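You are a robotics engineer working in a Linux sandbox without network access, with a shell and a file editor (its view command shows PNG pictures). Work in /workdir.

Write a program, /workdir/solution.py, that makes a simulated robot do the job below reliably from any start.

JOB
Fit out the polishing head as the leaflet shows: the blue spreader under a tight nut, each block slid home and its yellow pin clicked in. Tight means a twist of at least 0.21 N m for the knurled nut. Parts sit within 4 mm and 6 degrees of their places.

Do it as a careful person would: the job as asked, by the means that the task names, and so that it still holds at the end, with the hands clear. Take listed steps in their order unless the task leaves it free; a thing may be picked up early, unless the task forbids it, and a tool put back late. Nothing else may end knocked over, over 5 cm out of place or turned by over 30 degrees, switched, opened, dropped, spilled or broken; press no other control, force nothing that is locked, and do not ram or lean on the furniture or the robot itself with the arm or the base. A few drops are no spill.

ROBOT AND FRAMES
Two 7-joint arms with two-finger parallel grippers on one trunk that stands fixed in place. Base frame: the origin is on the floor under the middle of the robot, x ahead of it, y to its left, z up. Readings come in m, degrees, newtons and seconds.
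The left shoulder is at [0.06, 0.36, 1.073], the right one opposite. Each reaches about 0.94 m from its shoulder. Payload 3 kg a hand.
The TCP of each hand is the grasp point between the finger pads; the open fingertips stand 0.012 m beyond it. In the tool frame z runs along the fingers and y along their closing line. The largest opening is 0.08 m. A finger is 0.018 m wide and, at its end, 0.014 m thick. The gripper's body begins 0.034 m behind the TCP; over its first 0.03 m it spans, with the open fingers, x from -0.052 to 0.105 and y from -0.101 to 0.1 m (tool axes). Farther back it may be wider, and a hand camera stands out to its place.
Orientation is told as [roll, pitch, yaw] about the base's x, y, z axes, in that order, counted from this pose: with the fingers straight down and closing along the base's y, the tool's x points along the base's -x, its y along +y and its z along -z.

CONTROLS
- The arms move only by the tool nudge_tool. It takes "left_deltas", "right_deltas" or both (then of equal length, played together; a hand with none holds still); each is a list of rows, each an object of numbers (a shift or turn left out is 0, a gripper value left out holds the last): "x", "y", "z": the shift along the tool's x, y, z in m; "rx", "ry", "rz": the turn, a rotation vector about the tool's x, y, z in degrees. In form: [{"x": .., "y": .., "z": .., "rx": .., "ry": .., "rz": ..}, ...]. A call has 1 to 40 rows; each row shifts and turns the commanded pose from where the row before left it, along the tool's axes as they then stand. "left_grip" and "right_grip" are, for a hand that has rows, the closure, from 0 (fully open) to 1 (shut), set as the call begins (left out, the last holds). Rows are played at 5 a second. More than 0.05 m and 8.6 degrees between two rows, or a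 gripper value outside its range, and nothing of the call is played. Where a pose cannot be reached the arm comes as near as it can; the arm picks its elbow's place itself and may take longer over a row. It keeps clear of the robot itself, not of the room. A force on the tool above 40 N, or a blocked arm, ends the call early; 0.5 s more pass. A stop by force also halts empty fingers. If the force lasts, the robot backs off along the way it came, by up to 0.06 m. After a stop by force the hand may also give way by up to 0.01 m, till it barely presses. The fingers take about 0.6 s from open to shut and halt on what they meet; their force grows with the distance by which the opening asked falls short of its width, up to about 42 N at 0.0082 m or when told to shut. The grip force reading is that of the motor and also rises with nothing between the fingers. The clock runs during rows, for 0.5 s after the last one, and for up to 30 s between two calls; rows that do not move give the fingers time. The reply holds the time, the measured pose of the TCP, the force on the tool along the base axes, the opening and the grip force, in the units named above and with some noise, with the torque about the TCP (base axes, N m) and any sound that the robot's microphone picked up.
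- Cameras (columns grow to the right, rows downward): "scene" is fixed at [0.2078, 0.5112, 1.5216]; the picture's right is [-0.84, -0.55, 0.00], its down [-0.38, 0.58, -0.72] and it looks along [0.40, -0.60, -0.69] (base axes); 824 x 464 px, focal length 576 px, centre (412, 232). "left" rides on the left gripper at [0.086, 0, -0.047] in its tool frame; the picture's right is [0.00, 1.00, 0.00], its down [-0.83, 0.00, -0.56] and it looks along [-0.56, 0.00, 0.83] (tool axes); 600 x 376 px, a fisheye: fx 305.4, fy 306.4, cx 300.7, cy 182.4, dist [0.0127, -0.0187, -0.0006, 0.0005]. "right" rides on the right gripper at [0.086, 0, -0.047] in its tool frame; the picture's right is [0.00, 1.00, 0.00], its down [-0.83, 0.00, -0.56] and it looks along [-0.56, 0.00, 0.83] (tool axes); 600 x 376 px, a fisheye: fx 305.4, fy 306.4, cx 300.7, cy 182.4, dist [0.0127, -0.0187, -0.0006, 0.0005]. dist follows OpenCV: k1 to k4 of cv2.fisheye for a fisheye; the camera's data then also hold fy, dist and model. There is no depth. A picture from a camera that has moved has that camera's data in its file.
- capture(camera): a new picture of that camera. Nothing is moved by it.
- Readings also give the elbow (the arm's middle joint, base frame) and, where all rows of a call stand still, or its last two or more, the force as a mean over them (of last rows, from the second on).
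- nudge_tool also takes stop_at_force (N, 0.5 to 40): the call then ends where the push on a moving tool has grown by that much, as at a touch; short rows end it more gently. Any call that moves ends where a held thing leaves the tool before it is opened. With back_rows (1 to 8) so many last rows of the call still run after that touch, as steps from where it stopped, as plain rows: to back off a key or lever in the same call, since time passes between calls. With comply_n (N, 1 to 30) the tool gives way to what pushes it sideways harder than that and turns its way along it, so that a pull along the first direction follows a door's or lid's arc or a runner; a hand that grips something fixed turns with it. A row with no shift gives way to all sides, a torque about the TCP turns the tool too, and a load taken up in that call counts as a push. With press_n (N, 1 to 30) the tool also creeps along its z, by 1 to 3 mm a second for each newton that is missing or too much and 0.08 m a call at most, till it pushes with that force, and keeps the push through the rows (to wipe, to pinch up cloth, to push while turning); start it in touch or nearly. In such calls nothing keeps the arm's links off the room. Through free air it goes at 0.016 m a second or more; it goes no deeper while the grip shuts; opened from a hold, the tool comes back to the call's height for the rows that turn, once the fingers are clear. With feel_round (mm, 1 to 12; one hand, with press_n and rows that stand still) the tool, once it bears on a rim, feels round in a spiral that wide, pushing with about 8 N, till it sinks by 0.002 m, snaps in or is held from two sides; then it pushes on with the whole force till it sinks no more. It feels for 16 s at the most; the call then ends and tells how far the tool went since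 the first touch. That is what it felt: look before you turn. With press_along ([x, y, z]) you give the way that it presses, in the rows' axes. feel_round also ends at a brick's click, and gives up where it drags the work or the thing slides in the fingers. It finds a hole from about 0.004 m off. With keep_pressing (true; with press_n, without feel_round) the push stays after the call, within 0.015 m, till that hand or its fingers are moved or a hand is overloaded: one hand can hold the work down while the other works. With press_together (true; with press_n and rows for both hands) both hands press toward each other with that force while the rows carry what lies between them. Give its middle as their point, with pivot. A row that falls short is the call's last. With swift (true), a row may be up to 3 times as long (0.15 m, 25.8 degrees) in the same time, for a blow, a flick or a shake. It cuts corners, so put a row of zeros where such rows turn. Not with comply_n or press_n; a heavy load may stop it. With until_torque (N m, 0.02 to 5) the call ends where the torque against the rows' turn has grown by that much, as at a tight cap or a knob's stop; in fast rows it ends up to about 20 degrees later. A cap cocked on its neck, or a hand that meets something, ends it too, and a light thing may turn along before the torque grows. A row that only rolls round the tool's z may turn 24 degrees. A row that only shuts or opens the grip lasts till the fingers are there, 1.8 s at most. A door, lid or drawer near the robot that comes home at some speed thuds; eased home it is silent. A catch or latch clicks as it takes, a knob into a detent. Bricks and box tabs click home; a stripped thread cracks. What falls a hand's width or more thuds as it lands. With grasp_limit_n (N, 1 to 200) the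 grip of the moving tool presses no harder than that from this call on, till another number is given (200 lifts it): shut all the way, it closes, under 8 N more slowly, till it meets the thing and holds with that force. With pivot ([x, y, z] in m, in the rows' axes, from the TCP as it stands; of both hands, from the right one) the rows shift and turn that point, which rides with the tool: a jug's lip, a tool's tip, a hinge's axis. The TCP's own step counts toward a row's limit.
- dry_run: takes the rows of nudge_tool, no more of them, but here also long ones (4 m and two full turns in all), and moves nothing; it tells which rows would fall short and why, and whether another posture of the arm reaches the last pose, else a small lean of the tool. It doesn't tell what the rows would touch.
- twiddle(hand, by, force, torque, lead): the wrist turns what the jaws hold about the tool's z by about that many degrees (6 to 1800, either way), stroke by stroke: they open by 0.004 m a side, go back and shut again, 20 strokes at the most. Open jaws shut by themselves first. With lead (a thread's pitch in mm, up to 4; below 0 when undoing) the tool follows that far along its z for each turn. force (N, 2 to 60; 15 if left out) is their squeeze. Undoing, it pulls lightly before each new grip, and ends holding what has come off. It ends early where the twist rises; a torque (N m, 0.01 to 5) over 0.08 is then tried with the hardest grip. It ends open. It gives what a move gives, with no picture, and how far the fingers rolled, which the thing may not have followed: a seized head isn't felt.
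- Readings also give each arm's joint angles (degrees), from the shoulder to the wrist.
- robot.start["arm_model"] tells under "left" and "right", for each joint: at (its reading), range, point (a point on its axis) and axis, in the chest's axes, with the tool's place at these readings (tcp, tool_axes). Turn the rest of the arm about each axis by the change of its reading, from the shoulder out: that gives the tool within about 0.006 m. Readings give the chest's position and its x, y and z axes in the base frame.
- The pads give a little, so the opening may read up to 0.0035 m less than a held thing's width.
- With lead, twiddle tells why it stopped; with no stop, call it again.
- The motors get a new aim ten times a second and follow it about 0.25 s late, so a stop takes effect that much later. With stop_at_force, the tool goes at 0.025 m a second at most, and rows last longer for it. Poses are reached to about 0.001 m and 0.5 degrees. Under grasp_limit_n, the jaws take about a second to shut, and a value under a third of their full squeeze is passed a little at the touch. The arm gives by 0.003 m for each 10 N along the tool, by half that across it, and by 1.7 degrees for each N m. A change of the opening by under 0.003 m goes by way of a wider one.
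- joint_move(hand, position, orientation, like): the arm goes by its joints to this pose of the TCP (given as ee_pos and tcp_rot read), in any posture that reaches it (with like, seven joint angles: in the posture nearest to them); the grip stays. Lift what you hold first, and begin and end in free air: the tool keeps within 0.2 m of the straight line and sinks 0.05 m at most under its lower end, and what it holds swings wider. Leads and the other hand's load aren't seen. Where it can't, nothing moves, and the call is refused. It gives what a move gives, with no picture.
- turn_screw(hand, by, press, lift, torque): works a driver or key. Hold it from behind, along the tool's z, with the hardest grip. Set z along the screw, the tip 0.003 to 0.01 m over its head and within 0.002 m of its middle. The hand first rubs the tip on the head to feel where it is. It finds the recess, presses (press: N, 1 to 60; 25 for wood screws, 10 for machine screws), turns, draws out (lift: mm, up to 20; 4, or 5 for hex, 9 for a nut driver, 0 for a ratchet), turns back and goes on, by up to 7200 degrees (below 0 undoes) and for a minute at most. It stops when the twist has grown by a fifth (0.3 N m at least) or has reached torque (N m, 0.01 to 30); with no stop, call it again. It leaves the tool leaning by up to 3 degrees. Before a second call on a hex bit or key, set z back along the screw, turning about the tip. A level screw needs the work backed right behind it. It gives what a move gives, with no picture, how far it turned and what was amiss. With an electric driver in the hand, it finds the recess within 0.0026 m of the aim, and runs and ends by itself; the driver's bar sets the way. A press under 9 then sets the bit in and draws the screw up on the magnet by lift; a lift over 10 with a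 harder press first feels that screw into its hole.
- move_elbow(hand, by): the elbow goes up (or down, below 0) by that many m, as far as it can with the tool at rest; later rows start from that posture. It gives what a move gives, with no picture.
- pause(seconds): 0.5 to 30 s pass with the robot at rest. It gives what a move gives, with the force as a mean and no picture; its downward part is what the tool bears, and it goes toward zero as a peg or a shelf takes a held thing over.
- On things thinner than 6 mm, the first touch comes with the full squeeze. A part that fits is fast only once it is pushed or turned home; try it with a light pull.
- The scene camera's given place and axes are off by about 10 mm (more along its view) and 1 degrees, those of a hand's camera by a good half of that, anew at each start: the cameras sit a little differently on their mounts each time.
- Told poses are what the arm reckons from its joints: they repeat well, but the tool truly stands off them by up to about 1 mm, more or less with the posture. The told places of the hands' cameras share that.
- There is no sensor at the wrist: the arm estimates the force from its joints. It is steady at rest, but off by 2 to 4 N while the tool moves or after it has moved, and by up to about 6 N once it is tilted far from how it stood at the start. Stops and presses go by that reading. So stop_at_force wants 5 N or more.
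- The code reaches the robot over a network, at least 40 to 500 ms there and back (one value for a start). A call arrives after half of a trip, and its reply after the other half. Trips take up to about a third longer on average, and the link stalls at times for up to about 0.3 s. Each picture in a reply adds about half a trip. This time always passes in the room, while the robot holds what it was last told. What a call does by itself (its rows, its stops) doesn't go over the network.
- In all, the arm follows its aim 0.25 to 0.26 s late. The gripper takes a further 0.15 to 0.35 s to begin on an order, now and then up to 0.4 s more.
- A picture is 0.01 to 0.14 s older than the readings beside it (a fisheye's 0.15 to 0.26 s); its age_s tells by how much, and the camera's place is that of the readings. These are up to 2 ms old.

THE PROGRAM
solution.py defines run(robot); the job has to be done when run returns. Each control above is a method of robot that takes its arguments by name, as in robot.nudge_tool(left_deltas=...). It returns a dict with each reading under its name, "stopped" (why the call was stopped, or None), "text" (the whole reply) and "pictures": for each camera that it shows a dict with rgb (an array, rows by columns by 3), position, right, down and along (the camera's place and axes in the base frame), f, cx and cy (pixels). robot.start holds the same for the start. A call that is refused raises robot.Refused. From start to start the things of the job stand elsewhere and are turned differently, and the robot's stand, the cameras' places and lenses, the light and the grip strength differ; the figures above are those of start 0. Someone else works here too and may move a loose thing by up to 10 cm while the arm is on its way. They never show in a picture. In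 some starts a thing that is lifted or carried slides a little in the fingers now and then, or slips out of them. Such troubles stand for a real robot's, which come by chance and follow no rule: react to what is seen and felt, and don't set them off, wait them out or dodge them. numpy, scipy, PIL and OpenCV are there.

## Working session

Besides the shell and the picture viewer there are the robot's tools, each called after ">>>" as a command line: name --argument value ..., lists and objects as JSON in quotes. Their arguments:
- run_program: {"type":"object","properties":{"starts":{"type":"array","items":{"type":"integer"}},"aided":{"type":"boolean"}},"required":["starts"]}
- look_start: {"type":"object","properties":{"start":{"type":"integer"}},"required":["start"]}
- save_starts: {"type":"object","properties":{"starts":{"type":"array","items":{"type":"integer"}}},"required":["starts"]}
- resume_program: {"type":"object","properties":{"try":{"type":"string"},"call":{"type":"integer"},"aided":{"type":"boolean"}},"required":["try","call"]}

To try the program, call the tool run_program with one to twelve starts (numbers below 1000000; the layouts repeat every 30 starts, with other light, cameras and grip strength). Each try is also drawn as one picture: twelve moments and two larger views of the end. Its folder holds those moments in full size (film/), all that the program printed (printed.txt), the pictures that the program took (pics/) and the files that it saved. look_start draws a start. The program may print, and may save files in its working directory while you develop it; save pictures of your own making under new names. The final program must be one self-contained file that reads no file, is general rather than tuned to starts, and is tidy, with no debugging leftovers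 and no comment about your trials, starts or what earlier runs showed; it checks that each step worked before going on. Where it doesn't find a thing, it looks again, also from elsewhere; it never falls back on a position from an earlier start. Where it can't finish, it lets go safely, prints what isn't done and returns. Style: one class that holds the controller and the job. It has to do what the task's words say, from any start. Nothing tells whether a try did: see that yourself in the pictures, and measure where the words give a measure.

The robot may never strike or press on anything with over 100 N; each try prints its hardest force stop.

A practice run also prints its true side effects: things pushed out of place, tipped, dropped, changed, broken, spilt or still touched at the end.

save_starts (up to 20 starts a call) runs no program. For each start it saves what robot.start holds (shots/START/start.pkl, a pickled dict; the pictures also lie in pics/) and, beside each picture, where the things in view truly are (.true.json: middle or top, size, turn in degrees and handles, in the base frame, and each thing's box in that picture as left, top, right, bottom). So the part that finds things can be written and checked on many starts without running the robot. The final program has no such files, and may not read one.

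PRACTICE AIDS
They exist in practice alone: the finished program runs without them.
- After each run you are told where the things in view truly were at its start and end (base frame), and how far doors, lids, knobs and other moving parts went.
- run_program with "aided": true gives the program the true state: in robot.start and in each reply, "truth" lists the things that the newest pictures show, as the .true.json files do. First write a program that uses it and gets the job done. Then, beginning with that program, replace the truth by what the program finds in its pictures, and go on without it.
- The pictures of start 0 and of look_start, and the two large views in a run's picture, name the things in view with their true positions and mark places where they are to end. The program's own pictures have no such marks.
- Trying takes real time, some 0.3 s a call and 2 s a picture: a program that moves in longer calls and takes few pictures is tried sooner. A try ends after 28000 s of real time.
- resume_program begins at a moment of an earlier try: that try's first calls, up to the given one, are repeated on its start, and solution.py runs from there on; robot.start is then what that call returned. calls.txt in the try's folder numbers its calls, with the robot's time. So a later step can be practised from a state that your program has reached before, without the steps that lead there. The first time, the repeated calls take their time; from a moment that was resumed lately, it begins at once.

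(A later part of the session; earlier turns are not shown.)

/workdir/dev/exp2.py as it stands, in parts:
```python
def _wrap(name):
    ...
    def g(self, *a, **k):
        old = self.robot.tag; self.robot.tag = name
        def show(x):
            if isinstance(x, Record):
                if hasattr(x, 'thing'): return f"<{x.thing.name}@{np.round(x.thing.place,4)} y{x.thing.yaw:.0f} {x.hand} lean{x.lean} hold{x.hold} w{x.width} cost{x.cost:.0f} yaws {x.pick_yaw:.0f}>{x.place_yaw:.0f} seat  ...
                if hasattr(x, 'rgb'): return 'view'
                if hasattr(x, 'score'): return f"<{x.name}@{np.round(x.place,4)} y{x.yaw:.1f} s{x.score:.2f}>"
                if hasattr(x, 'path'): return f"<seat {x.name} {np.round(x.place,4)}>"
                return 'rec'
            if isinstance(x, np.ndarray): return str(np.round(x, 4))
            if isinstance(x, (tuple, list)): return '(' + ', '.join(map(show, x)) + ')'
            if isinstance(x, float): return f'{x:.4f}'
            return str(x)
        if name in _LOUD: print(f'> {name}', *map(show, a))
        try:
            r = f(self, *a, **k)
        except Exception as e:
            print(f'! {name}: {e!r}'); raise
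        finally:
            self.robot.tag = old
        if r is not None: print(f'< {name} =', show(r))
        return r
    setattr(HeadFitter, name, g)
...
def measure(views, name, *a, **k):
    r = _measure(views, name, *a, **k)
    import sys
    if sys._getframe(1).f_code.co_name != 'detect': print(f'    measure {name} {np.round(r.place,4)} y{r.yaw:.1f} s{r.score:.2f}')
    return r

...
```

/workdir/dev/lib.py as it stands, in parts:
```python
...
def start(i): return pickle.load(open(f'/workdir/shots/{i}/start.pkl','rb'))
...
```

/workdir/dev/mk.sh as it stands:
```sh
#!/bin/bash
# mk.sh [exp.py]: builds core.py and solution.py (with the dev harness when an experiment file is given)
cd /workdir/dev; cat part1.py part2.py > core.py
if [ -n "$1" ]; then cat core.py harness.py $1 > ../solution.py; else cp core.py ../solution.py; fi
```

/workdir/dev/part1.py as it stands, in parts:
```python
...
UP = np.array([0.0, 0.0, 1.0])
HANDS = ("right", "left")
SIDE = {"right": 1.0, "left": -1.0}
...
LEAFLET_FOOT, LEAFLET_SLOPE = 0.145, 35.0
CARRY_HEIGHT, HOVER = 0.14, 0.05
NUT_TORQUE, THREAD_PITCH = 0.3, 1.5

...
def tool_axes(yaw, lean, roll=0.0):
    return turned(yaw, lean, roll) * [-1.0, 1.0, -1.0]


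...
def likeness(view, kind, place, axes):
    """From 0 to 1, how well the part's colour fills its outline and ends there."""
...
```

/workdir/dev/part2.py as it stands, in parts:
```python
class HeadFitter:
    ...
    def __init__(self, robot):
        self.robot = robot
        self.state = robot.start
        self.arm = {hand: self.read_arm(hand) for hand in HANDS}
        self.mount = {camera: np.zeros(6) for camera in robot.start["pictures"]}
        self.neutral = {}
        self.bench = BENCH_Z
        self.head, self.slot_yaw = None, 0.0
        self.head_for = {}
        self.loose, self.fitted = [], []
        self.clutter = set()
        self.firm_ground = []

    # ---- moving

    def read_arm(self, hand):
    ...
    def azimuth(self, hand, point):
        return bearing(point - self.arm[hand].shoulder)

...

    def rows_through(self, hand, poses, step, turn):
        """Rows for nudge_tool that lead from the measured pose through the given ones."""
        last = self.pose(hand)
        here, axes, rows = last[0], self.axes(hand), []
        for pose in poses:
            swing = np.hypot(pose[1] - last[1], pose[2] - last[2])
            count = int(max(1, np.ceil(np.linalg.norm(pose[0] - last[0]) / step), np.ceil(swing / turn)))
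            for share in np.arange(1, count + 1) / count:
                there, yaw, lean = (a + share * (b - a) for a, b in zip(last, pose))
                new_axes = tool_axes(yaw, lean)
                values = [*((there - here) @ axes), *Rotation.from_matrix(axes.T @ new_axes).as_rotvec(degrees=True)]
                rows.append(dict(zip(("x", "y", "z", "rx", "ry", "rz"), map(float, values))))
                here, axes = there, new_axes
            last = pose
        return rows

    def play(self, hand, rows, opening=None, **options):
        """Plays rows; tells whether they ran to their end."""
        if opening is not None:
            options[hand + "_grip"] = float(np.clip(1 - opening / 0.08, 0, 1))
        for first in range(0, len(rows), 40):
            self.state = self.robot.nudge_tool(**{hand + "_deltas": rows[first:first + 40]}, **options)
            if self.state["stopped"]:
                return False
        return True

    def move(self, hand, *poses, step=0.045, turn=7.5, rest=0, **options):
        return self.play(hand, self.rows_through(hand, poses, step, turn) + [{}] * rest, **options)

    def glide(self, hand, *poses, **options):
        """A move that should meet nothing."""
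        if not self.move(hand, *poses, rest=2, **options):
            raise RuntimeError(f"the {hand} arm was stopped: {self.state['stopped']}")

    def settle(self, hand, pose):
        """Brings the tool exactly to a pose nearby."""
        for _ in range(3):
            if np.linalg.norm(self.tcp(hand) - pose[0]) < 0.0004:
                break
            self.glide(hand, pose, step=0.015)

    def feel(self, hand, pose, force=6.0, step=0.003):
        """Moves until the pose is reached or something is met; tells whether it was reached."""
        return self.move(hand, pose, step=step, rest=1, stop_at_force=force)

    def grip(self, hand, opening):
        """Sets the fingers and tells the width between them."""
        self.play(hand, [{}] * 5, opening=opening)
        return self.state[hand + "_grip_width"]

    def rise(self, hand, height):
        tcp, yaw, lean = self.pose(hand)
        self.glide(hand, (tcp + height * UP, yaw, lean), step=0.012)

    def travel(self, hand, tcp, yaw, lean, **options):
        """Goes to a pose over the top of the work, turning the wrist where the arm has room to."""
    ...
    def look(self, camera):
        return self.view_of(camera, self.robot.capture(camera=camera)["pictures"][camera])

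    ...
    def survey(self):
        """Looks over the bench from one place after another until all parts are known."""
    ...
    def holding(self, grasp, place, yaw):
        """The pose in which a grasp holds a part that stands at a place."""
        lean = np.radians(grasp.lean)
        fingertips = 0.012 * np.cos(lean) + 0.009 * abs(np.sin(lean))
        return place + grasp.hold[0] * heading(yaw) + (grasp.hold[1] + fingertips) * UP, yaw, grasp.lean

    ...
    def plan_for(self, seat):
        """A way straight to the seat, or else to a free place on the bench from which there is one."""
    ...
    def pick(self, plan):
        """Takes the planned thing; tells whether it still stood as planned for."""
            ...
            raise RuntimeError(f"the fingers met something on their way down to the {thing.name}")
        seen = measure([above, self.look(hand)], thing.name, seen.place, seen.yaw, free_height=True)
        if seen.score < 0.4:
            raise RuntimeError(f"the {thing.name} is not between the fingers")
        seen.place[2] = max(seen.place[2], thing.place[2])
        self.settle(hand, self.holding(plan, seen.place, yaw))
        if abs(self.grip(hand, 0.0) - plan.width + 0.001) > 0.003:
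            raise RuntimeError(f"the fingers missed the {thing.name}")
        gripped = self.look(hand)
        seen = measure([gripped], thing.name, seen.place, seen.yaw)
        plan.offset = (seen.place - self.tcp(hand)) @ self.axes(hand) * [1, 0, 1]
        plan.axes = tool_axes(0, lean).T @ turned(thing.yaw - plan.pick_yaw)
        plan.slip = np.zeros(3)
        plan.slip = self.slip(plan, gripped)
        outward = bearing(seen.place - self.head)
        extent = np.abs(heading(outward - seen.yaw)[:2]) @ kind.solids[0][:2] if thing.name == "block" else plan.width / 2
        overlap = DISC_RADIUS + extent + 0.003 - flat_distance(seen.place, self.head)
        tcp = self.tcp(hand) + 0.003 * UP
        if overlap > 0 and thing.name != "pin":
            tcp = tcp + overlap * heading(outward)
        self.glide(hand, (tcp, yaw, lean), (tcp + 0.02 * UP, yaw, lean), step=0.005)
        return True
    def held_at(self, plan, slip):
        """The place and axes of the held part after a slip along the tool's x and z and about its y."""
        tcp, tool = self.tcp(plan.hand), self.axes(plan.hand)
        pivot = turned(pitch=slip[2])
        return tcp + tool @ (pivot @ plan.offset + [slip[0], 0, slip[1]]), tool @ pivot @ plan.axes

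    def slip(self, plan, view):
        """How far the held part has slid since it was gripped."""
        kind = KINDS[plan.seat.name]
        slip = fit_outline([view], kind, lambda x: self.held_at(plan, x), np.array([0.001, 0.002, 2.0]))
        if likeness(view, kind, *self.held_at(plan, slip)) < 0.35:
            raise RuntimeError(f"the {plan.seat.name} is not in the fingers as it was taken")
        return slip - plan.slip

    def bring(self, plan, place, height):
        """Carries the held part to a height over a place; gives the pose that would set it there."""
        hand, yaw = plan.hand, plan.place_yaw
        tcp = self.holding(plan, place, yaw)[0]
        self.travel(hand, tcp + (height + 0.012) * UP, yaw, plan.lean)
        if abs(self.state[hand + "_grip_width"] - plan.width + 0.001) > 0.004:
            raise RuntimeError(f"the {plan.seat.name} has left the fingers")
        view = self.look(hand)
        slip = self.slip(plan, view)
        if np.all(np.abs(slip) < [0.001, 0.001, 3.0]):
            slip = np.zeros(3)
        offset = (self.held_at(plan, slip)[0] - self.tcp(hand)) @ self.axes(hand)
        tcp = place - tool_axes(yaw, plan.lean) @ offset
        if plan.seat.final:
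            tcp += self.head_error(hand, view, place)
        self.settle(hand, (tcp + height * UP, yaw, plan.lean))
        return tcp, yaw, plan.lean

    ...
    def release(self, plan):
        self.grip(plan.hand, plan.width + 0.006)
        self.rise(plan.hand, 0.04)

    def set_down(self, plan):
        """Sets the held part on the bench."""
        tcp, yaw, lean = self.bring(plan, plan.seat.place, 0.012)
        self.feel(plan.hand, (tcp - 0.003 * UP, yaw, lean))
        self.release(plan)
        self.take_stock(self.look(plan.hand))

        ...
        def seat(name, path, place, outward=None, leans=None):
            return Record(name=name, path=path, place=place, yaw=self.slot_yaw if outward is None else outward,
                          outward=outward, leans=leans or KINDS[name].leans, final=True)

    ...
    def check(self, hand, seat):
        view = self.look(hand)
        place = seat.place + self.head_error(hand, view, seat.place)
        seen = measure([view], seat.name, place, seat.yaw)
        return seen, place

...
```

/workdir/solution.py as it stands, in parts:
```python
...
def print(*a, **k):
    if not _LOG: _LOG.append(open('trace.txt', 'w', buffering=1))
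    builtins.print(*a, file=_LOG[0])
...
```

```bash
cd /workdir/dev
python3 - <<'EOF'
import re
s=open('part2.py').read()
def rep(a,b,n=1):
    global s
    assert s.count(a)>=1,a
    s=s.replace(a,b,n)
def method(name,new):
    global s
    m=re.search(r'^    def '+name+r'\(.*?(?=^    def |^    # ----|^\n\ndef |\Z)',s,re.S|re.M)
    assert m,name
    s=s[:m.start()]+new.strip('\n')+'\n\n'+s[m.end():]
rep("        self.firm_ground = []\n","        self.firm_ground = []\n        self.aim = {}\n        self.held = None\n")
method('rows_through','''
    def rows_through(self, hand, poses, step, turn):
        """Rows for nudge_tool that lead through the given poses."""
        last, axes = self.pose(hand), self.axes(hand)
        here, rows = last[0], []
        aim = self.aim.get(hand)
        if aim is not None and np.linalg.norm(aim[0] - here) < 0.002:
            # Rows shift the commanded pose, which lies between the last aim and the measured pose.
            here = (here + aim[0]) / 2
            axes = Rotation.from_matrix([axes, tool_axes(*aim[1:])]).mean().as_matrix()
        for pose in poses:
            swing = np.hypot(pose[1] - last[1], pose[2] - last[2])
            count = int(max(1, np.ceil(np.linalg.norm(pose[0] - last[0]) / step), np.ceil(swing / turn)))
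            for share in np.arange(1, count + 1) / count:
                there, yaw, lean = (a + share * (b - a) for a, b in zip(last, pose))
                new_axes = tool_axes(yaw, lean)
                values = [*((there - here) @ axes), *Rotation.from_matrix(axes.T @ new_axes).as_rotvec(degrees=True)]
                rows.append(dict(zip(("x", "y", "z", "rx", "ry", "rz"), map(float, values))))
                here, axes = there, new_axes
            last = pose
        return rows
''')
method('play','''
    def play(self, hand, rows, opening=None, **options):
        """Plays rows; tells whether they ran to their end."""
        if any(rows) or options:
            self.aim[hand] = None
        if opening is not None:
            options[hand + "_grip"] = float(np.clip(1 - opening / 0.08, 0, 1))
        for first in range(0, len(rows), 40):
            self.state = self.robot.nudge_tool(**{hand + "_deltas": rows[first:first + 40]}, **options)
            if self.state["stopped"]:
                return False
        return True
''')
method('move','''
    def move(self, hand, *poses, step=0.045, turn=7.5, rest=0, **options):
        reached = self.play(hand, self.rows_through(hand, poses, step, turn) + [{}] * rest, **options)
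        if reached:
            self.aim[hand] = poses[-1]
        return reached
''')
rep("< 0.0004:\n                break","< 0.0007:\n                break")
rep("self.glide(hand, *poses, rest=2" if False else "if not self.move(hand, *poses, rest=2, **options):","if not self.move(hand, *poses, rest=1, **options):")
rep("self.play(hand, [{}] * 5, opening=opening)","self.play(hand, [{}] * 2, opening=opening)")
rep('''        gripped = self.look(hand)
        seen = measure([gripped], thing.name, seen.place, seen.yaw)
''','''        self.held = plan
        gripped = self.look(hand)
''')
rep('''        if np.all(np.abs(slip) < [0.001, 0.001, 3.0]):
            slip = np.zeros(3)
''','''        slip = np.zeros(3)
''')
rep('''        if likeness(view, kind, *self.held_at(plan, slip)) < 0.35:
            raise RuntimeError(f"the {plan.seat.name} is not in the fingers as it was taken")
''','')
rep('''        self.grip(plan.hand, plan.width + 0.006)
        self.rise(plan.hand, 0.04)
''','''        self.grip(plan.hand, plan.width + 0.006)
        self.held = None
        self.rise(plan.hand, 0.04)
''')
method('fit_nut','''
    def roll(self, hand, angle, step, lead=0.0, **options):
        """Turns the tool clockwise about its own axis, following a thread; tells how far it got."""
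        before, count = self.pose(hand)[1], int(max(1, np.ceil(abs(angle) / step)))
        self.play(hand, [{"rz": angle / count, "z": lead * angle / 360 / count}] * count, **options)
        return before - self.pose(hand)[1]

    def fit_nut(self, plan):
        hand = plan.hand
        tcp, yaw, lean = self.bring(plan, plan.seat.place, 0.013)
        if self.feel(hand, (tcp + 0.003 * UP, yaw, lean), step=0.002):
            raise RuntimeError("the nut missed the stud")
        last_yaw = self.azimuth(hand, tcp) - SIDE[hand] * np.mean(self.arm[hand].roll_range) - NUT_STROKE / 2
        self.play(hand, [{"z": 0.001}])
        for _ in range(14):
            self.roll(hand, self.pose(hand)[1] - last_yaw, 20, THREAD_PITCH, until_torque=0.2)
            if self.state["stopped"]:
                self.grip(hand, plan.width + 0.01)
                self.roll(hand, self.pose(hand)[1] - last_yaw - 100, 24)
                self.grip(hand, 0.0)
                self.roll(hand, 60, 3, THREAD_PITCH, until_torque=NUT_TORQUE)
                if "torque" in (self.state["stopped"] or ""):
                    break
            self.grip(hand, plan.width + 0.01)
            self.held = None
            self.roll(hand, self.pose(hand)[1] - last_yaw - NUT_STROKE, 24)
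            self.grip(hand, plan.width - 0.006)
        else:
            raise RuntimeError("the nut did not come tight")
        self.release(plan)
''')
method('fit','''
    def recover(self):
        """Puts down what is held, takes both hands up and forgets where the loose things were."""
        plan, self.held = self.held, None
        if plan is not None and abs(self.state[plan.hand + "_grip_width"] - plan.width) < 0.01:
            self.rise(plan.hand, 0.03)
            pose = self.holding(plan, plan.thing.place, plan.pick_yaw)
            self.travel(plan.hand, pose[0] + 0.03 * UP, *pose[1:])
            self.feel(plan.hand, pose)
            self.release(plan)
        for hand in HANDS:
            if self.tcp(hand)[2] < self.bench + CARRY_HEIGHT:
                self.grip(hand, self.state[hand + "_grip_width"] + 0.006)
                self.rise(hand, 0.05)
        self.loose = [thing for thing in self.loose if thing.name == "rack"]

    def fit(self, seat):
        fitters = {"spreader": self.fit_spreader, "nut": self.fit_nut, "block": self.fit_block, "pin": self.fit_pin}
        failures = 0
        for _ in range(8):
            try:
                self.survey()
                plan = self.plan_for(seat)
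                if not self.pick(plan):
                    continue
                if not plan.seat.final:
                    self.set_down(plan)
                    continue
                fitters[seat.name](plan)
                self.check(plan.hand, seat)
                self.fitted.append(seat)
                return
            except (RuntimeError, self.robot.Refused) as trouble:
                print("Trouble:", trouble)
                self.recover()
                failures += 1
                if failures == 2:
                    break
        print(f"FAILED the {seat.name}")
''')
open('part2.py','w').write(s)
s=open('part1.py').read()
rep("NUT_TORQUE, THREAD_PITCH = 0.3, 1.5","NUT_TORQUE, NUT_STROKE, THREAD_PITCH = 0.35, 240.0, 0.0015")
rep("CARRY_HEIGHT, HOVER = 0.14","CARRY_HEIGHT, HOVER = 0.13")
open('part1.py','w').write(s)
EOF
cat > ed.py <<'EOF'
"""tiny edit helpers: from ed import *; load('part2.py'); rep(a,b); method(name,new); func(name,new); save()"""
import re
S={}
def load(p): S['p']=p; S['s']=open(p).read()
def save(): open(S['p'],'w').write(S['s'])
def rep(a,b):
    assert S['s'].count(a)==1,(S['s'].count(a),a)
    S['s']=S['s'].replace(a,b)
def method(name,new):
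    s=S['s']; m=re.search(r'^    def '+name+r'\(.*?(?=^    def |^    # ----|^\ndef |\Z)',s,re.S|re.M); assert m,name
    new=new.strip('\n'); S['s']=s[:m.start()]+(new+'\n\n' if new else '')+s[m.end():]
def func(name,new):
    s=S['s']; m=re.search(r'^def '+name+r'\(.*?(?=^def |^@|^# |^[A-Z]|\Z)',s,re.S|re.M); assert m,name
    new=new.strip('\n'); S['s']=s[:m.start()]+(new+'\n\n\n' if new else '')+s[m.end():]
EOF
python3 - <<'EOF'
s=open('/workdir/dev/exp2.py').read()
s=s.replace("if r is not None: print(f'< {name} =', show(r))","""if r is not None: print(f'< {name} =', show(r))
        if name == 'pick' and r: self.robot.tag = 'lifted'; self.look(a[0].hand); self.robot.tag = old""")
open('/workdir/dev/exp2.py','w').write(s)
EOF
./mk.sh exp2.py; python3 -c "import ast;ast.parse(open('../solution.py').read())"
```

```text
(no output)
```

>>> run_program --starts '[0,2,3,6,7,8,12,13,14,15,18,24]' --aided true

```text
start 0: the program ran to its end; ended at 94 s after 42 calls; force stops 0; side effects: none; picture: runs/013_start0/film.png
truly, at the start (base frame, m): water spreader middle [0.583, 0.011, 0.724], turned 8.0 degrees; abrasive block middle [0.647, -0.314, 0.738], turned -108.0 degrees; abrasive block middle [0.602, -0.1, 0.738], turned 158.0 degrees; abrasive block middle [0.644, 0.259, 0.738], turned -104.0 degrees; abrasive block middle [0.68, 0.07, 0.738], turned -49.0 degrees; knurled nut middle [0.611, 0.17, 0.728], turned -10.0 degrees; locking pin middle [0.555, -0.185, 0.747], turned -98.0 degrees; locking pin middle [0.55, -0.225, 0.747], turned -98.0 degrees; locking pin middle [0.544, -0.264, 0.747], turned -98.0 degrees; locking pin middle [0.538, -0.304, 0.747], turned -98.0 degrees; pin rack middle [0.547, -0.245, 0.731],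 turned -98.0 degrees; laid stone strip middle [0.803, 0.052, 0.728], turned 44.0 degrees; laid stone strip middle [0.805, 0.157, 0.728], turned 44.0 degrees; laid stone strip middle [0.816, 0.104, 0.728], turned -46.0 degrees; laid stone strip middle [0.827, 0.051, 0.728], turned 44.0 degrees
truly, at the end (base frame, m): water spreader middle [0.578, 0.01, 0.724], turned 13.0 degrees; abrasive block middle [0.647, -0.314, 0.738], turned -108.0 degrees; abrasive block middle [0.602, -0.1, 0.738], turned 158.0 degrees; abrasive block middle [0.644, 0.259, 0.738], turned -104.0 degrees; abrasive block middle [0.68, 0.07, 0.738], turned -49.0 degrees; knurled nut middle [0.611, 0.17, 0.728], turned -10.0 degrees; locking pin middle [0.555, -0.185, 0.747], turned -98.0 degrees; locking pin middle [0.55, -0.225, 0.747], turned -98.0 degrees; locking pin middle [0.544, -0.264, 0.747], turned -98.0 degrees; locking pin middle [0.538, -0.304, 0.747], turned -98.0 degrees; laid stone strip middle [0.803, 0.052, 0.728], turned 44.0 degrees; laid stone strip middle [0.827, 0.051, 0.728], turned 44.0 degrees; laid stone strip middle [0.816, 0.104, 0.728], turned -46.0 degrees; pin rack middle [0.547, -0.245, 0.731], turned -98.0 degrees; laid stone strip middle [0.805, 0.157, 0.728], turned 44.0 degrees; laid stone strip middle [0.851, 0.051, 0.728], turned 44.0 degrees
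tion.py", line 1044, in g
    r = f(self, *a, **k)
  File "solution.py", line 946, in recover
    self.travel(plan.hand, pose[0] + 0.03 * UP, *pose[1:])
    ~~~~~~~~~~~^^^^^^^^^^^^^^^^^^^^^^^^^^^^^^^^^^^^^^^^^^^
  File "solution.py", line 520, in travel
    self.glide(hand, *poses, **options)
    ~~~~~~~~~~^^^^^^^^^^^^^^^^^^^^^^^^^
  File "solution.py", line 482, in glide
    raise RuntimeError(f"the {hand} arm was stopped: {self.state['stopped']}")
RuntimeError: the right arm was stopped: stopped in row 10 (right hand): the held thing left the tool; the commanded pose is now the measured one

start 2: the program ran to its end; ended at 325 s after 175 calls; force stops 1, the hardest at 41 N; side effects: ph block is still touched; picture: runs/013_start2/film.png
truly, at the start (base frame, m): water spreader middle [0.689, 0.108, 0.724], turned -23.0 degrees; abrasive block middle [0.558, 0.091, 0.738], turned 29.0 degrees; abrasive block middle [0.653, 0.353, 0.738], turned -89.0 degrees; abrasive block middle [0.552, 0.332, 0.738], turned 13.0 degrees; abrasive block middle [0.574, 0.219, 0.738], turned -20.0 degrees; knurled nut middle [0.502, 0.169, 0.728], turned -152.0 degrees; locking pin middle [0.494, -0.035, 0.747], turned -64.0 degrees; locking pin middle [0.511, -0.071, 0.747], turned -64.0 degrees; locking pin middle [0.529, -0.107, 0.747], turned -64.0 degrees; locking pin middle [0.546, -0.143, 0.747], turned -64.0 degrees; pin rack middle [0.52, -0.089, 0.731], turned -64.0 degrees; laid stone strip middle [0.755, 0.307, 0.728], turned 44.0 degrees; laid stone strip middle [0.766, 0.254, 0.728], turned -46.0 degrees; laid stone strip middle [0.753, 0.202, 0.728], turned 44.0 degrees; laid stone strip middle [0.768, 0.359, 0.728], turned -46.0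 degrees; laid stone strip middle [0.779, 0.306, 0.728], turned 44.0 degrees
truly, at the end (base frame, m): water spreader middle [0.689, 0.108, 0.724], turned -23.0 degrees; abrasive block middle [0.735, -0.066, 0.782], turned 135.0 degrees; abrasive block middle [0.653, 0.353, 0.738], turned -89.0 degrees; abrasive block middle [0.635, 0.034, 0.789], turned -45.0 degrees; abrasive block middle [0.736, 0.015, 0.782], turned -135.0 degrees; knurled nut middle [0.695, -0.025, 0.786], turned -120.0 degrees; locking pin middle [0.494, -0.035, 0.747], turned -64.0 degrees; locking pin middle [0.511, -0.071, 0.747], turned -64.0 degrees; locking pin middle [0.529, -0.107, 0.747], turned -64.0 degrees; locking pin middle [0.546, -0.143, 0.747], turned -64.0 degrees; pin rack middle [0.52, -0.089, 0.731], turned -64.0 degrees; laid stone strip middle [0.753, 0.202, 0.728], turned 44.0 degrees; laid stone strip middle [0.777, 0.201, 0.728], turned 44.0 degrees; laid stone strip middle [0.801, 0.201, 0.728], turned 44.0 degrees; laid stone strip middle [0.825, 0.2, 0.728], turned 44.0 degrees; laid stone strip middle [0.766, 0.254, 0.728], turned -46.0 degrees
**k)
  File "solution.py", line 944, in recover
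    self.rise(plan.hand, 0.03)
    ~~~~~~~~~^^^^^^^^^^^^^^^^^
  File "solution.py", line 502, in rise
    self.glide(hand, (tcp + height * UP, yaw, lean), step=0.012)
    ~~~~~~~~~~^^^^^^^^^^^^^^^^^^^^^^^^^^^^^^^^^^^^^^^^^^^^^^^^^^
  File "solution.py", line 482, in glide
    raise RuntimeError(f"the {hand} arm was stopped: {self.state['stopped']}")
RuntimeError: the left arm was stopped: stopped in row 4 (left hand): the force on the tool passed its limit at 41 N (the readings are from after the stop); the commanded pose is now the measured one

start 3: the program ran to its end; ended at 683 s after 351 calls; force stops 0; side effects: none; picture: runs/013_start3/film.png
truly, at the start (base frame, m): water spreader middle [0.712, -0.1, 0.724], turned 25.0 degrees; abrasive block middle [0.662, -0.18, 0.738], turned -28.0 degrees; abrasive block middle [0.605, -0.042, 0.738], turned 0.0 degrees; abrasive block middle [0.621, 0.074, 0.738], turned 58.0 degrees; abrasive block middle [0.726, 0.143, 0.738], turned 31.0 degrees; knurled nut middle [0.731, 0.052, 0.728], turned 109.0 degrees; locking pin middle [0.647, -0.259, 0.747], turned -97.0 degrees; locking pin middle [0.642, -0.298, 0.747], turned -97.0 degrees; locking pin middle [0.637, -0.338, 0.747], turned -97.0 degrees; locking pin middle [0.632, -0.378, 0.747], turned -97.0 degrees; pin rack middle [0.639, -0.318, 0.731], turned -97.0 degrees; laid stone strip middle [0.858, 0.212, 0.728], turned 44.0 degrees; laid stone strip middle [0.855, 0.107, 0.728], turned 44.0 degrees; laid stone strip middle [0.868, 0.159, 0.728], turned -46.0 degrees; laid stone strip middle [0.881, 0.212, 0.728], turned 44.0 degrees; laid stone strip middle [0.871, 0.264, 0.728], turned -46.0 degrees
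truly, at the end (base frame, m): water spreader middle [0.795, -0.226, 0.773], turned 135.0 degrees; abrasive block middle [0.755, -0.184, 0.782], turned -45.0 degrees; abrasive block middle [0.835, -0.184, 0.782], turned -135.0 degrees; abrasive block middle [0.836, -0.266, 0.782], turned 135.0 degrees; abrasive block middle [0.754, -0.266, 0.782], turned -135.0 degrees; knurled nut middle [0.795, -0.225, 0.786], turned 100.0 degrees; locking pin middle [0.688, -0.244, 0.738], turned -144.0 degrees; locking pin middle [0.728, -0.159, 0.769], turned -151.0 degrees; locking pin middle [0.862, -0.292, 0.769], turned 5.0 degrees; locking pin middle [0.862, -0.159, 0.769], turned 93.0 degrees; pin rack middle [0.639, -0.318, 0.731], turned -97.0 degrees

start 6: the program ran to its end; ended at 549 s after 271 calls; force stops 0; side effects: none; picture: runs/013_start6/film.png
truly, at the start (base frame, m): water spreader middle [0.617, -0.03, 0.724], turned -4.0 degrees; abrasive block middle [0.562, 0.208, 0.738], turned 162.0 degrees; abrasive block middle [0.516, -0.113, 0.738], turned 170.0 degrees; abrasive block middle [0.521, 0.038, 0.738], turned 36.0 degrees; abrasive block middle [0.62, 0.081, 0.738], turned -124.0 degrees; knurled nut middle [0.613, -0.302, 0.728], turned 122.0 degrees; locking pin middle [0.522, -0.208, 0.747], turned -88.0 degrees; locking pin middle [0.523, -0.248, 0.747], turned -88.0 degrees; locking pin middle [0.524, -0.288, 0.747], turned -88.0 degrees; locking pin middle [0.526, -0.328, 0.747], turned -88.0 degrees; pin rack middle [0.524, -0.268, 0.731], turned -88.0 degrees; laid stone strip middle [0.755, 0.157, 0.728], turned 44.0 degrees; laid stone strip middle [0.766, 0.104, 0.728], turned -46.0 degrees; laid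 stone strip middle [0.768, 0.209, 0.728], turned -46.0 degrees; laid stone strip middle [0.779, 0.156, 0.728], turned 44.0 degrees; laid stone strip middle [0.753, 0.052, 0.728], turned 44.0 degrees
truly, at the end (base frame, m): water spreader middle [0.694, -0.175, 0.773], turned -46.0 degrees; abrasive block middle [0.655, -0.216, 0.782], turned -135.0 degrees; abrasive block middle [0.655, -0.134, 0.782], turned 135.0 degrees; abrasive block middle [0.736, -0.135, 0.782], turned -135.0 degrees; abrasive block middle [0.736, -0.215, 0.782], turned -45.0 degrees; knurled nut middle [0.695, -0.175, 0.786], turned 120.0 degrees; locking pin middle [0.762, -0.109, 0.769], turned 94.0 degrees; locking pin middle [0.762, -0.242, 0.769], turned 5.0 degrees; locking pin middle [0.628, -0.109, 0.769], turned -175.0 degrees; locking pin middle [0.628, -0.242, 0.769], turned -43.0 degrees; pin rack middle [0.524, -0.269, 0.731], turned -88.0 degrees

start 7: the program ran to its end; ended at 525 s after 298 calls; force stops 2, the hardest at 40 N; side effects: none; picture: runs/013_start7/film.png
truly, at the start (base frame, m): water spreader middle [0.681, 0.012, 0.724], turned -89.0 degrees; abrasive block middle [0.58, 0.123, 0.738], turned -73.0 degrees; abrasive block middle [0.651, -0.078, 0.738], turned -66.0 degrees; abrasive block middle [0.605, 0.019, 0.738], turned 161.0 degrees; abrasive block middle [0.701, 0.099, 0.738], turned 110.0 degrees; knurled nut middle [0.796, -0.095, 0.728], turned 100.0 degrees; locking pin middle [0.577, -0.237, 0.747], turned -71.0 degrees; locking pin middle [0.59, -0.275, 0.747], turned -71.0 degrees; locking pin middle [0.602, -0.313, 0.747], turned -71.0 degrees; locking pin middle [0.615, -0.351, 0.747], turned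 -71.0 degrees; pin rack middle [0.596, -0.294, 0.731], turned -71.0 degrees; laid stone strip middle [0.805, 0.107, 0.728], turned 44.0 degrees
truly, at the end (base frame, m): water spreader middle [0.745, -0.224, 0.773], turned -90.0 degrees; abrasive block middle [0.785, -0.266, 0.782], turned -45.0 degrees; abrasive block middle [0.704, -0.185, 0.782], turned 135.0 degrees; abrasive block middle [0.785, -0.184, 0.782], turned 45.0 degrees; abrasive block middle [0.704, -0.265, 0.782], turned -135.0 degrees; knurled nut middle [0.745, -0.225, 0.786], turned -136.0 degrees; locking pin middle [0.679, -0.292, 0.769], turned -31.0 degrees; locking pin middle [0.678, -0.158, 0.769], turned -92.0 degrees; locking pin middle [0.812, -0.292, 0.769], turned 86.0 degrees; locking pin middle [0.811, -0.159, 0.769], turned 177.0 degrees; pin rack middle [0.596, -0.294, 0.731], turned -71.0 degrees

start 8: the program ran to its end; ended at 502 s after 276 calls; force stops 0; side effects: none; picture: runs/013_start8/film.png
truly, at the start (base frame, m): water spreader middle [0.641, 0.005, 0.724], turned 36.0 degrees; abrasive block middle [0.546, -0.041, 0.738], turned 60.0 degrees; abrasive block middle [0.591, 0.134, 0.738], turned 32.0 degrees; abrasive block middle [0.503, 0.059, 0.738], turned 84.0 degrees; abrasive block middle [0.517, 0.24, 0.738], turned 36.0 degrees; knurled nut middle [0.675, 0.087, 0.728], turned 178.0 degrees; locking pin middle [0.532, -0.15, 0.747], turned -80.0 degrees; locking pin middle [0.539, -0.19, 0.747], turned -80.0 degrees; locking pin middle [0.545, -0.229, 0.747], turned -80.0 degrees; locking pin middle [0.552, -0.269, 0.747], turned -80.0 degrees; pin rack middle [0.542, -0.209, 0.731], turned -80.0 degrees; laid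 stone strip middle [0.755, 0.207, 0.728], turned 44.0 degrees; laid stone strip middle [0.768, 0.259, 0.728], turned -46.0 degrees; laid stone strip middle [0.766, 0.154, 0.728], turned -46.0 degrees; laid stone strip middle [0.758, 0.312, 0.728], turned 44.0 degrees; laid stone strip middle [0.779, 0.207, 0.728], turned 44.0 degrees
truly, at the end (base frame, m): water spreader middle [0.695, -0.124, 0.773], turned -1.0 degrees; abrasive block middle [0.654, -0.085, 0.782], turned -45.0 degrees; abrasive block middle [0.736, -0.084, 0.782], turned -135.0 degrees; abrasive block middle [0.654, -0.165, 0.782], turned 45.0 degrees; abrasive block middle [0.735, -0.166, 0.782], turned 135.0 degrees; knurled nut middle [0.695, -0.125, 0.786], turned 179.0 degrees; locking pin middle [0.761, -0.059, 0.769], turned 93.0 degrees; locking pin middle [0.762, -0.191, 0.769], turned 1.0 degrees; locking pin middle [0.628, -0.058, 0.769], turned -176.0 degrees; locking pin middle [0.628, -0.192, 0.769], turned -46.0 degrees; pin rack middle [0.542, -0.209, 0.731], turned -80.0 degrees

start 12: the program ran to its end; ended at 496 s after 270 calls; force stops 0; side effects: none; picture: runs/013_start12/film.png
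truly, at the start (base frame, m): water spreader middle [0.578, 0.089, 0.724], turned -19.0 degrees; abrasive block middle [0.701, 0.118, 0.738], turned -65.0 degrees; abrasive block middle [0.59, 0.367, 0.738], turned 66.0 degrees; abrasive block middle [0.615, 0.261, 0.738], turned -9.0 degrees; abrasive block middle [0.673, 0.34, 0.738], turned -60.0 degrees; knurled nut middle [0.697, 0.229, 0.728], turned -47.0 degrees; locking pin middle [0.604, 0.007, 0.747], turned -70.0 degrees; locking pin middle [0.617, -0.031, 0.747], turned -70.0 degrees; locking pin middle [0.631, -0.068, 0.747], turned -70.0 degrees; locking pin middle [0.645, -0.106, 0.747], turned -70.0 degrees; pin rack middle [0.624, -0.049, 0.731], turned -70.0 degrees
truly, at the end (base frame, m): water spreader middle [0.744, -0.026, 0.773], turned 45.0 degrees; abrasive block middle [0.785, -0.066, 0.782], turned 135.0 degrees; abrasive block middle [0.786, 0.016, 0.782], turned -135.0 degrees; abrasive block middle [0.705, 0.016, 0.782], turned -45.0 degrees; abrasive block middle [0.705, -0.066, 0.782], turned 45.0 degrees; knurled nut middle [0.745, -0.025, 0.786], turned -50.0 degrees; locking pin middle [0.812, 0.042, 0.769], turned -170.0 degrees; locking pin middle [0.812, -0.092, 0.769], turned 86.0 degrees; locking pin middle [0.631, -0.069, 0.747], turned -70.0 degrees; locking pin middle [0.678, 0.042, 0.769], turned 3.0 degrees

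start 13: the program ran to its end; ended at 545 s after 296 calls; force stops 0; side effects: none; picture: runs/013_start13/film.png
truly, at the start (base frame, m): water spreader middle [0.721, 0.112, 0.724], turned -103.0 degrees; abrasive block middle [0.626, 0.045, 0.738], turned -123.0 degrees; abrasive block middle [0.607, 0.162, 0.738], turned 22.0 degrees; abrasive block middle [0.6, 0.25, 0.738], turned 108.0 degrees; abrasive block middle [0.743, 0.295, 0.738], turned 132.0 degrees; knurled nut middle [0.682, 0.373, 0.728], turned 169.0 degrees; locking pin middle [0.654, -0.053, 0.747], turned -71.0 degrees; locking pin middle [0.667, -0.091, 0.747], turned -71.0 degrees; locking pin middle [0.68, -0.129, 0.747], turned -71.0 degrees; locking pin middle [0.693, -0.167, 0.747], turned -71.0 degrees; pin rack middle [0.674, -0.11, 0.731], turned -71.0 degrees
truly, at the end (base frame, m): water spreader middle [0.794, -0.026, 0.773], turned -44.0 degrees; abrasive block middle [0.835, -0.066, 0.782], turned 135.0 degrees; abrasive block middle [0.754, 0.016, 0.782], turned -45.0 degrees; abrasive block middle [0.835, 0.016, 0.782], turned -135.0 degrees; abrasive block middle [0.754, -0.065, 0.782], turned -135.0 degrees; knurled nut middle [0.795, -0.025, 0.786], turned -159.0 degrees; locking pin middle [0.654, -0.053, 0.747], turned -71.0 degrees; locking pin middle [0.729, 0.041, 0.769], turned -76.0 degrees; locking pin middle [0.729, -0.092, 0.769], turned -45.0 degrees; locking pin middle [0.862, -0.092, 0.77], turned 10.0 degrees

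start 14: the program ran to its end; ended at 458 s after 265 calls; force stops 0; side effects: none; picture: runs/013_start14/film.png
truly, at the start (base frame, m): water spreader middle [0.696, -0.268, 0.724], turned -32.0 degrees; abrasive block middle [0.541, 0.024, 0.738], turned -116.0 degrees; abrasive block middle [0.603, 0.27, 0.738], turned -175.0 degrees; abrasive block middle [0.523, 0.166, 0.738], turned 19.0 degrees; abrasive block middle [0.658, 0.189, 0.738], turned 39.0 degrees; knurled nut middle [0.644, 0.056, 0.728], turned 178.0 degrees; locking pin middle [0.501, -0.143, 0.747], turned -98.0 degrees; locking pin middle [0.495, -0.183, 0.747], turned -98.0 degrees; locking pin middle [0.49, -0.223, 0.747], turned -98.0 degrees; locking pin middle [0.484, -0.262, 0.747], turned -98.0 degrees; pin rack middle [0.492, -0.203, 0.731], turned -98.0 degrees; laid stone strip middle [0.755, 0.207, 0.728], turned 44.0 degrees; laid stone strip middle [0.766, 0.154, 0.728], turned -46.0 degrees; laid stone strip middle [0.753, 0.102, 0.728], turned 44.0 degrees; laid stone strip middle [0.779, 0.206, 0.728], turned 44.0 degrees; laid stone strip middle [0.768, 0.259, 0.728], turned -46.0 degrees
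truly, at the end (base frame, m): water spreader middle [0.695, -0.124, 0.773], turned -90.0 degrees; abrasive block middle [0.736, -0.085, 0.782], turned 45.0 degrees; abrasive block middle [0.654, -0.166, 0.782], turned -135.0 degrees; abrasive block middle [0.735, -0.166, 0.782], turned 135.0 degrees; abrasive block middle [0.655, -0.084, 0.782], turned -45.0 degrees; knurled nut middle [0.695, -0.125, 0.786], turned 127.0 degrees; locking pin middle [0.762, -0.058, 0.769], turned 93.0 degrees; locking pin middle [0.762, -0.192, 0.769], turned -3.0 degrees; locking pin middle [0.628, -0.058, 0.769], turned -175.0 degrees; locking pin middle [0.628, -0.191, 0.769], turned -62.0 degrees; pin rack middle [0.492, -0.202, 0.731], turned -98.0 degrees

start 15: the program ran to its end; ended at 405 s after 200 calls; force stops 0; side effects: none; picture: runs/013_start15/film.png
truly, at the start (base frame, m): water spreader middle [0.535, 0.029, 0.724], turned -124.0 degrees; abrasive block middle [0.347, -0.166, 0.738], turned -75.0 degrees; abrasive block middle [0.327, 0.198, 0.738], turned 69.0 degrees; abrasive block middle [0.247, 0.249, 0.738], turned 114.0 degrees; abrasive block middle [0.28, 0.014, 0.738], turned 24.0 degrees; knurled nut middle [0.355, 0.285, 0.728], turned 37.0 degrees; locking pin middle [0.255, -0.075, 0.747], turned -100.0 degrees; locking pin middle [0.249, -0.114, 0.747], turned -100.0 degrees; locking pin middle [0.242, -0.154, 0.747], turned -100.0 degrees; locking pin middle [0.236, -0.193, 0.747], turned -100.0 degrees; leaflet middle [0.734, -0.134, 0.853], turned -93.0 degrees; laid stone strip middle [0.54, 0.203, 0.728], turned -46.0 degrees; laid stone strip middle [0.516, 0.204, 0.728], turned -46.0 degrees; laid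 stone strip middle [0.564, 0.203, 0.728], turned -46.0 degrees; laid stone strip middle [0.529, 0.256, 0.728], turned 44.0 degrees; laid stone strip middle [0.553, 0.256, 0.728], turned 44.0 degrees
truly, at the end (base frame, m): water spreader middle [0.552, -0.049, 0.724], turned -124.0 degrees; abrasive block middle [0.347, -0.166, 0.738], turned -75.0 degrees; abrasive block middle [0.486, -0.034, 0.782], turned -135.0 degrees; abrasive block middle [0.247, 0.249, 0.738], turned 114.0 degrees; abrasive block middle [0.28, 0.014, 0.738], turned 24.0 degrees; knurled nut middle [0.445, -0.075, 0.786], turned 33.0 degrees; locking pin middle [0.255, -0.075, 0.747], turned -100.0 degrees; locking pin middle [0.249, -0.114, 0.747], turned -100.0 degrees; locking pin middle [0.242, -0.154, 0.747], turned -100.0 degrees; locking pin middle [0.236, -0.193, 0.747], turned -100.0 degrees; broken stone strip middle [0.483, 0.528, 0.724], turned -28.0 degrees; broken stone strip middle [0.511, 0.622, 0.724], turned -98.0 degrees; pin rack middle [0.246, -0.134, 0.731], turned -100.0 degrees; nail brush middle [0.595, 0.555, 0.737], turned -98.0 degrees; laid stone strip middle [0.521, 0.414, 0.728], turned -46.0 degrees; laid stone strip middle [0.545, 0.414, 0.728], turned -46.0 degrees
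rk(hand)
    ~~~~~~~~~^^^^^^
  File "solution.py", line 526, in park
    self.travel(hand, place, self.azimuth(hand, place), 0.0)
    ~~~~~~~~~~~^^^^^^^^^^^^^^^^^^^^^^^^^^^^^^^^^^^^^^^^^^^^^
  File "solution.py", line 520, in travel
    self.glide(hand, *poses, **options)
    ~~~~~~~~~~^^^^^^^^^^^^^^^^^^^^^^^^^
  File "solution.py", line 482, in glide
    raise RuntimeError(f"the {hand} arm was stopped: {self.state['stopped']}")
RuntimeError: the right arm was stopped: stopped in row 2 (right hand): the arm was blocked (forearm on something outside); the commanded pose is now the measured one

start 18: the program ran to its end; ended at 546 s after 311 calls; force stops 0; side effects: none; picture: runs/013_start18/film.png
truly, at the start (base frame, m): water spreader middle [0.586, 0.124, 0.724], turned 72.0 degrees; abrasive block middle [0.581, 0.039, 0.738], turned 25.0 degrees; abrasive block middle [0.493, 0.143, 0.738], turned 115.0 degrees; abrasive block middle [0.618, 0.204, 0.738], turned 127.0 degrees; abrasive block middle [0.584, 0.329, 0.738], turned 112.0 degrees; knurled nut middle [0.739, 0.072, 0.728], turned -6.0 degrees; locking pin middle [0.56, -0.086, 0.747], turned -97.0 degrees; locking pin middle [0.555, -0.125, 0.747], turned -97.0 degrees; locking pin middle [0.55, -0.165, 0.747], turned -97.0 degrees; locking pin middle [0.545, -0.205, 0.747], turned -97.0 degrees; pin rack middle [0.553, -0.145, 0.731], turned -97.0 degrees; laid stone strip middle [0.758, 0.362, 0.728], turned 44.0 degrees; laid stone strip middle [0.771, 0.414, 0.728], turned -46.0 degrees; laid stone strip middle [0.768, 0.309, 0.728], turned -46.0 degrees; laid stone strip middle [0.781, 0.362, 0.728], turned 44.0 degrees; laid stone strip middle [0.755, 0.257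, 0.728], turned 44.0 degrees
truly, at the end (base frame, m): water spreader middle [0.696, -0.075, 0.773], turned 51.0 degrees; abrasive block middle [0.736, -0.034, 0.782], turned -135.0 degrees; abrasive block middle [0.736, -0.116, 0.782], turned -45.0 degrees; abrasive block middle [0.654, -0.034, 0.782], turned 136.0 degrees; abrasive block middle [0.654, -0.116, 0.782], turned -134.0 degrees; knurled nut middle [0.695, -0.075, 0.786], turned -31.0 degrees; locking pin middle [0.761, -0.009, 0.769], turned 94.0 degrees; locking pin middle [0.762, -0.142, 0.769], turned 9.0 degrees; locking pin middle [0.629, -0.009, 0.769], turned -172.0 degrees; locking pin middle [0.628, -0.142, 0.77], turned -70.0 degrees; pin rack middle [0.553, -0.145, 0.731], turned -97.0 degrees

start 24: the program ran to its end; ended at 640 s after 308 calls; force stops 0; side effects: none; picture: runs/013_start24/film.png
truly, at the start (base frame, m): water spreader middle [0.734, 0.004, 0.724], turned -130.0 degrees; abrasive block middle [0.531, -0.014, 0.738], turned 44.0 degrees; abrasive block middle [0.612, 0.092, 0.738], turned -91.0 degrees; abrasive block middle [0.508, 0.204, 0.738], turned 22.0 degrees; abrasive block middle [0.591, 0.201, 0.738], turned -73.0 degrees; knurled nut middle [0.618, 0.021, 0.728], turned -84.0 degrees; locking pin middle [0.575, -0.1, 0.747], turned -80.0 degrees; locking pin middle [0.582, -0.139, 0.747], turned -80.0 degrees; locking pin middle [0.589, -0.179, 0.747], turned -80.0 degrees; locking pin middle [0.596, -0.218, 0.747], turned -80.0 degrees; laid stone strip middle [0.755, 0.207, 0.728], turned 44.0 degrees; laid stone strip middle [0.768, 0.259, 0.728], turned -46.0 degrees; laid stone strip middle [0.758, 0.312, 0.728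], turned 44.0 degrees; laid stone strip middle [0.779, 0.206, 0.728], turned 44.0 degrees; laid stone strip middle [0.781, 0.312, 0.728], turned 44.0 degrees; laid stone strip middle [0.792, 0.259, 0.728], turned -46.0 degrees
truly, at the end (base frame, m): water spreader middle [0.734, 0.004, 0.724], turned -130.0 degrees; abrasive block middle [0.736, -0.085, 0.782], turned -135.0 degrees; abrasive block middle [0.655, -0.084, 0.782], turned 135.0 degrees; abrasive block middle [0.736, -0.165, 0.782], turned 135.0 degrees; abrasive block middle [0.654, -0.165, 0.782], turned -135.0 degrees; knurled nut middle [0.695, -0.125, 0.786], turned -134.0 degrees; locking pin middle [0.629, -0.059, 0.769], turned -106.0 degrees; locking pin middle [0.582, -0.139, 0.747], turned -80.0 degrees; locking pin middle [0.761, -0.059, 0.769], turned -119.0 degrees; pin rack middle [0.585, -0.159, 0.731], turned -80.0 degrees
```

```bash
cd /workdir; cat > dev/tr.sh <<'EOF'
#!/bin/bash
# tr.sh RUN : troubles per start
for d in /workdir/runs/$1_*; do echo "== ${d##*/} $(grep -o 'cpu [0-9]*' $d/trace.txt)"; awk '/^  \[[0-9]+\]/{c=$1} /^Trouble|^FAILED|^Not done|pick = False|left the tool|passed its limit|blocked|heard.: \[?.(thud|crack)/{ if ($0 ~ /^  \[/) {match($0,/STOP:.*/); print "   ",c,substr($0,RSTART,120)} else if ($0 !~ /^!|Error/) print "   ",c,substr($0,1,130)}' $d/trace.txt; done
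EOF
chmod +x dev/tr.sh; dev/tr.sh 013; grep -ho "'heard': [^,}]*" runs/013*/trace.txt | sort | uniq -c
```

```text
== 013_start0 cpu 3
    [40] Trouble: the spreader did not go over the stud
    [42] STOP:stopped in row 10 (right hand): the held thing left the tool; the commanded pose is now the measured one {'heard': 
== 013_start12 cpu 8
    [258] Trouble: the pin is not between the fingers
    [267] Trouble: the pin is not between the fingers
    [269] FAILED the pin
== 013_start13 cpu 10
    [176] < pick = False
    [198] < pick = False
    [221] Trouble: no pin can be brought to its place
    [230] Trouble: no pin can be brought to its place
    [230] FAILED the pin
== 013_start14 cpu 6
== 013_start15 cpu 7
    [26] < pick = False
    [26] Trouble: no spreader can be brought to its place
    [48] Trouble: no loose spreader was found
    [50] FAILED the spreader
    [186] STOP:stopped in row 27 (right hand): the arm was blocked; the commanded pose is now the measured one {'the right forearm
    [186] Trouble: the right arm was stopped: stopped in row 27 (right hand): the arm was blocked; the commanded pose is now the measured on
    [187] STOP:stopped in row 2 (right hand): the arm was blocked (forearm on something outside); the commanded pose is now t {'th
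    [187] Trouble: the right arm was stopped: stopped in row 2 (right hand): the arm was blocked (forearm on something outside); the command
    [187] FAILED the block
    [188] STOP:stopped in row 4 (right hand): the arm was blocked; the commanded pose is now the measured one {'the right forearm 
    [188] Trouble: the right arm was stopped: stopped in row 4 (right hand): the arm was blocked; the commanded pose is now the measured one
    [189] STOP:stopped in row 2 (right hand): the arm was blocked (forearm on something outside); the commanded pose is now t {'th
    [189] Trouble: the right arm was stopped: stopped in row 2 (right hand): the arm was blocked (forearm on something outside); the command
    [189] FAILED the block
    [190] STOP:stopped in row 3 (right hand): the arm was blocked (forearm on something outside); the commanded pose is now t {'th
    [190] Trouble: the right arm was stopped: stopped in row 3 (right hand): the arm was blocked (forearm on something outside); the command
    [191] STOP:stopped in row 2 (right hand): the arm was blocked; the commanded pose is now the measured one {'the right forearm 
    [191] Trouble: the right arm was stopped: stopped in row 2 (right hand): the arm was blocked; the commanded pose is now the measured one
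    [191] FAILED the block
    [192] STOP:stopped in row 3 (right hand): the arm was blocked (forearm on something outside); the commanded pose is now t {'th
    [192] Trouble: the right arm was stopped: stopped in row 3 (right hand): the arm was blocked (forearm on something outside); the command
    [193] STOP:stopped in row 2 (right hand): the arm was blocked (forearm on something outside); the commanded pose is now t {'th
    [193] Trouble: the right arm was stopped: stopped in row 2 (right hand): the arm was blocked (forearm on something outside); the command
    [193] FAILED the pin
    [194] STOP:stopped in row 2 (right hand): the arm was blocked (forearm on something outside); the commanded pose is now t {'th
    [194] Trouble: the right arm was stopped: stopped in row 2 (right hand): the arm was blocked (forearm on something outside); the command
    [195] STOP:stopped in row 3 (right hand): the arm was blocked (forearm on something outside); the commanded pose is now t {'th
    [195] Trouble: the right arm was stopped: stopped in row 3 (right hand): the arm was blocked (forearm on something outside); the command
    [195] FAILED the pin
    [196] STOP:stopped in row 3 (right hand): the arm was blocked (forearm on something outside); the commanded pose is now t {'th
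    [196] Trouble: the right arm was stopped: stopped in row 3 (right hand): the arm was blocked (forearm on something outside); the command
    [197] STOP:stopped in row 3 (right hand): the arm was blocked (forearm on something outside); the commanded pose is now t {'th
    [197] Trouble: the right arm was stopped: stopped in row 3 (right hand): the arm was blocked (forearm on something outside); the command
    [197] FAILED the pin
    [198] STOP:stopped in row 2 (right hand): the arm was blocked; the commanded pose is now the measured one {'the right forearm 
    [198] Trouble: the right arm was stopped: stopped in row 2 (right hand): the arm was blocked; the commanded pose is now the measured one
    [199] STOP:stopped in row 3 (right hand): the arm was blocked (forearm on something outside); the commanded pose is now t {'th
    [199] Trouble: the right arm was stopped: stopped in row 3 (right hand): the arm was blocked (forearm on something outside); the command
    [199] FAILED the pin
    [200] STOP:stopped in row 2 (right hand): the arm was blocked (forearm on something outside); the commanded pose is now t {'th
== 013_start18 cpu 8
    [112] STOP:stopped in row 7 (right hand): the held thing left the tool; the commanded pose is now the measured one 
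    [112] Trouble: the right arm was stopped: stopped in row 7 (right hand): the held thing left the tool; the commanded pose is now the mea
    [157] STOP:stopped in row 13 (right hand): the held thing left the tool; the commanded pose is now the measured one {'heard': 
    [157] Trouble: the right arm was stopped: stopped in row 13 (right hand): the held thing left the tool; the commanded pose is now the me
== 013_start2 cpu 7
    [26] < pick = False
    [30] < pick = False
    [34] < pick = False
    [38] < pick = False
    [42] < pick = False
    [46] < pick = False
    [50] < pick = False
    [54] < pick = False
    [54] FAILED the spreader
    [112] < pick = False
    [174] Trouble: the block did not slide home
    [175] STOP:stopped in row 4 (left hand): the force on the tool passed its limit at 41 N (the readings are from after the  
== 013_start24 cpu 14
    [30] Trouble: the spreader is not between the fingers
    [44] Trouble: the spreader is not between the fingers
    [46] FAILED the spreader
    [261] < pick = False
    [267] < pick = False
    [273] < pick = False
    [279] < pick = False
    [287] Trouble: the fingers met something on their way down to the pin
    [295] < pick = False
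    [301] < pick = False
    [307] < pick = False
    [307] FAILED the pin
== 013_start3 cpu 12
    [111] STOP:stopped in row 10 (right hand): the held thing left the tool; the commanded pose is now the measured one {'heard': 
    [111] Trouble: the right arm was stopped: stopped in row 10 (right hand): the held thing left the tool; the commanded pose is now the me
    [220] Trouble: the pin did not find its hole
    [338] Trouble: no pin can be brought to its place
    [350] Trouble: no pin can be brought to its place
    [350] FAILED the pin
== 013_start6 cpu 7
    [126] Trouble: the block is not between the fingers
== 013_start7 cpu 7
    [47] Trouble: the nut is not between the fingers
    [117] STOP:stopped in row 6 (right hand): the force on the tool passed its limit at 40 N (the readings are from after the 
    [137] STOP:stopped in row 3 (right hand): the force on the tool passed its limit at 40 N (the readings are from after the 
== 013_start8 cpu 7
    [29] < pick = False
    [31] < pick = False
     32 'heard': 'snap'
      3 'heard': 'thud'
```

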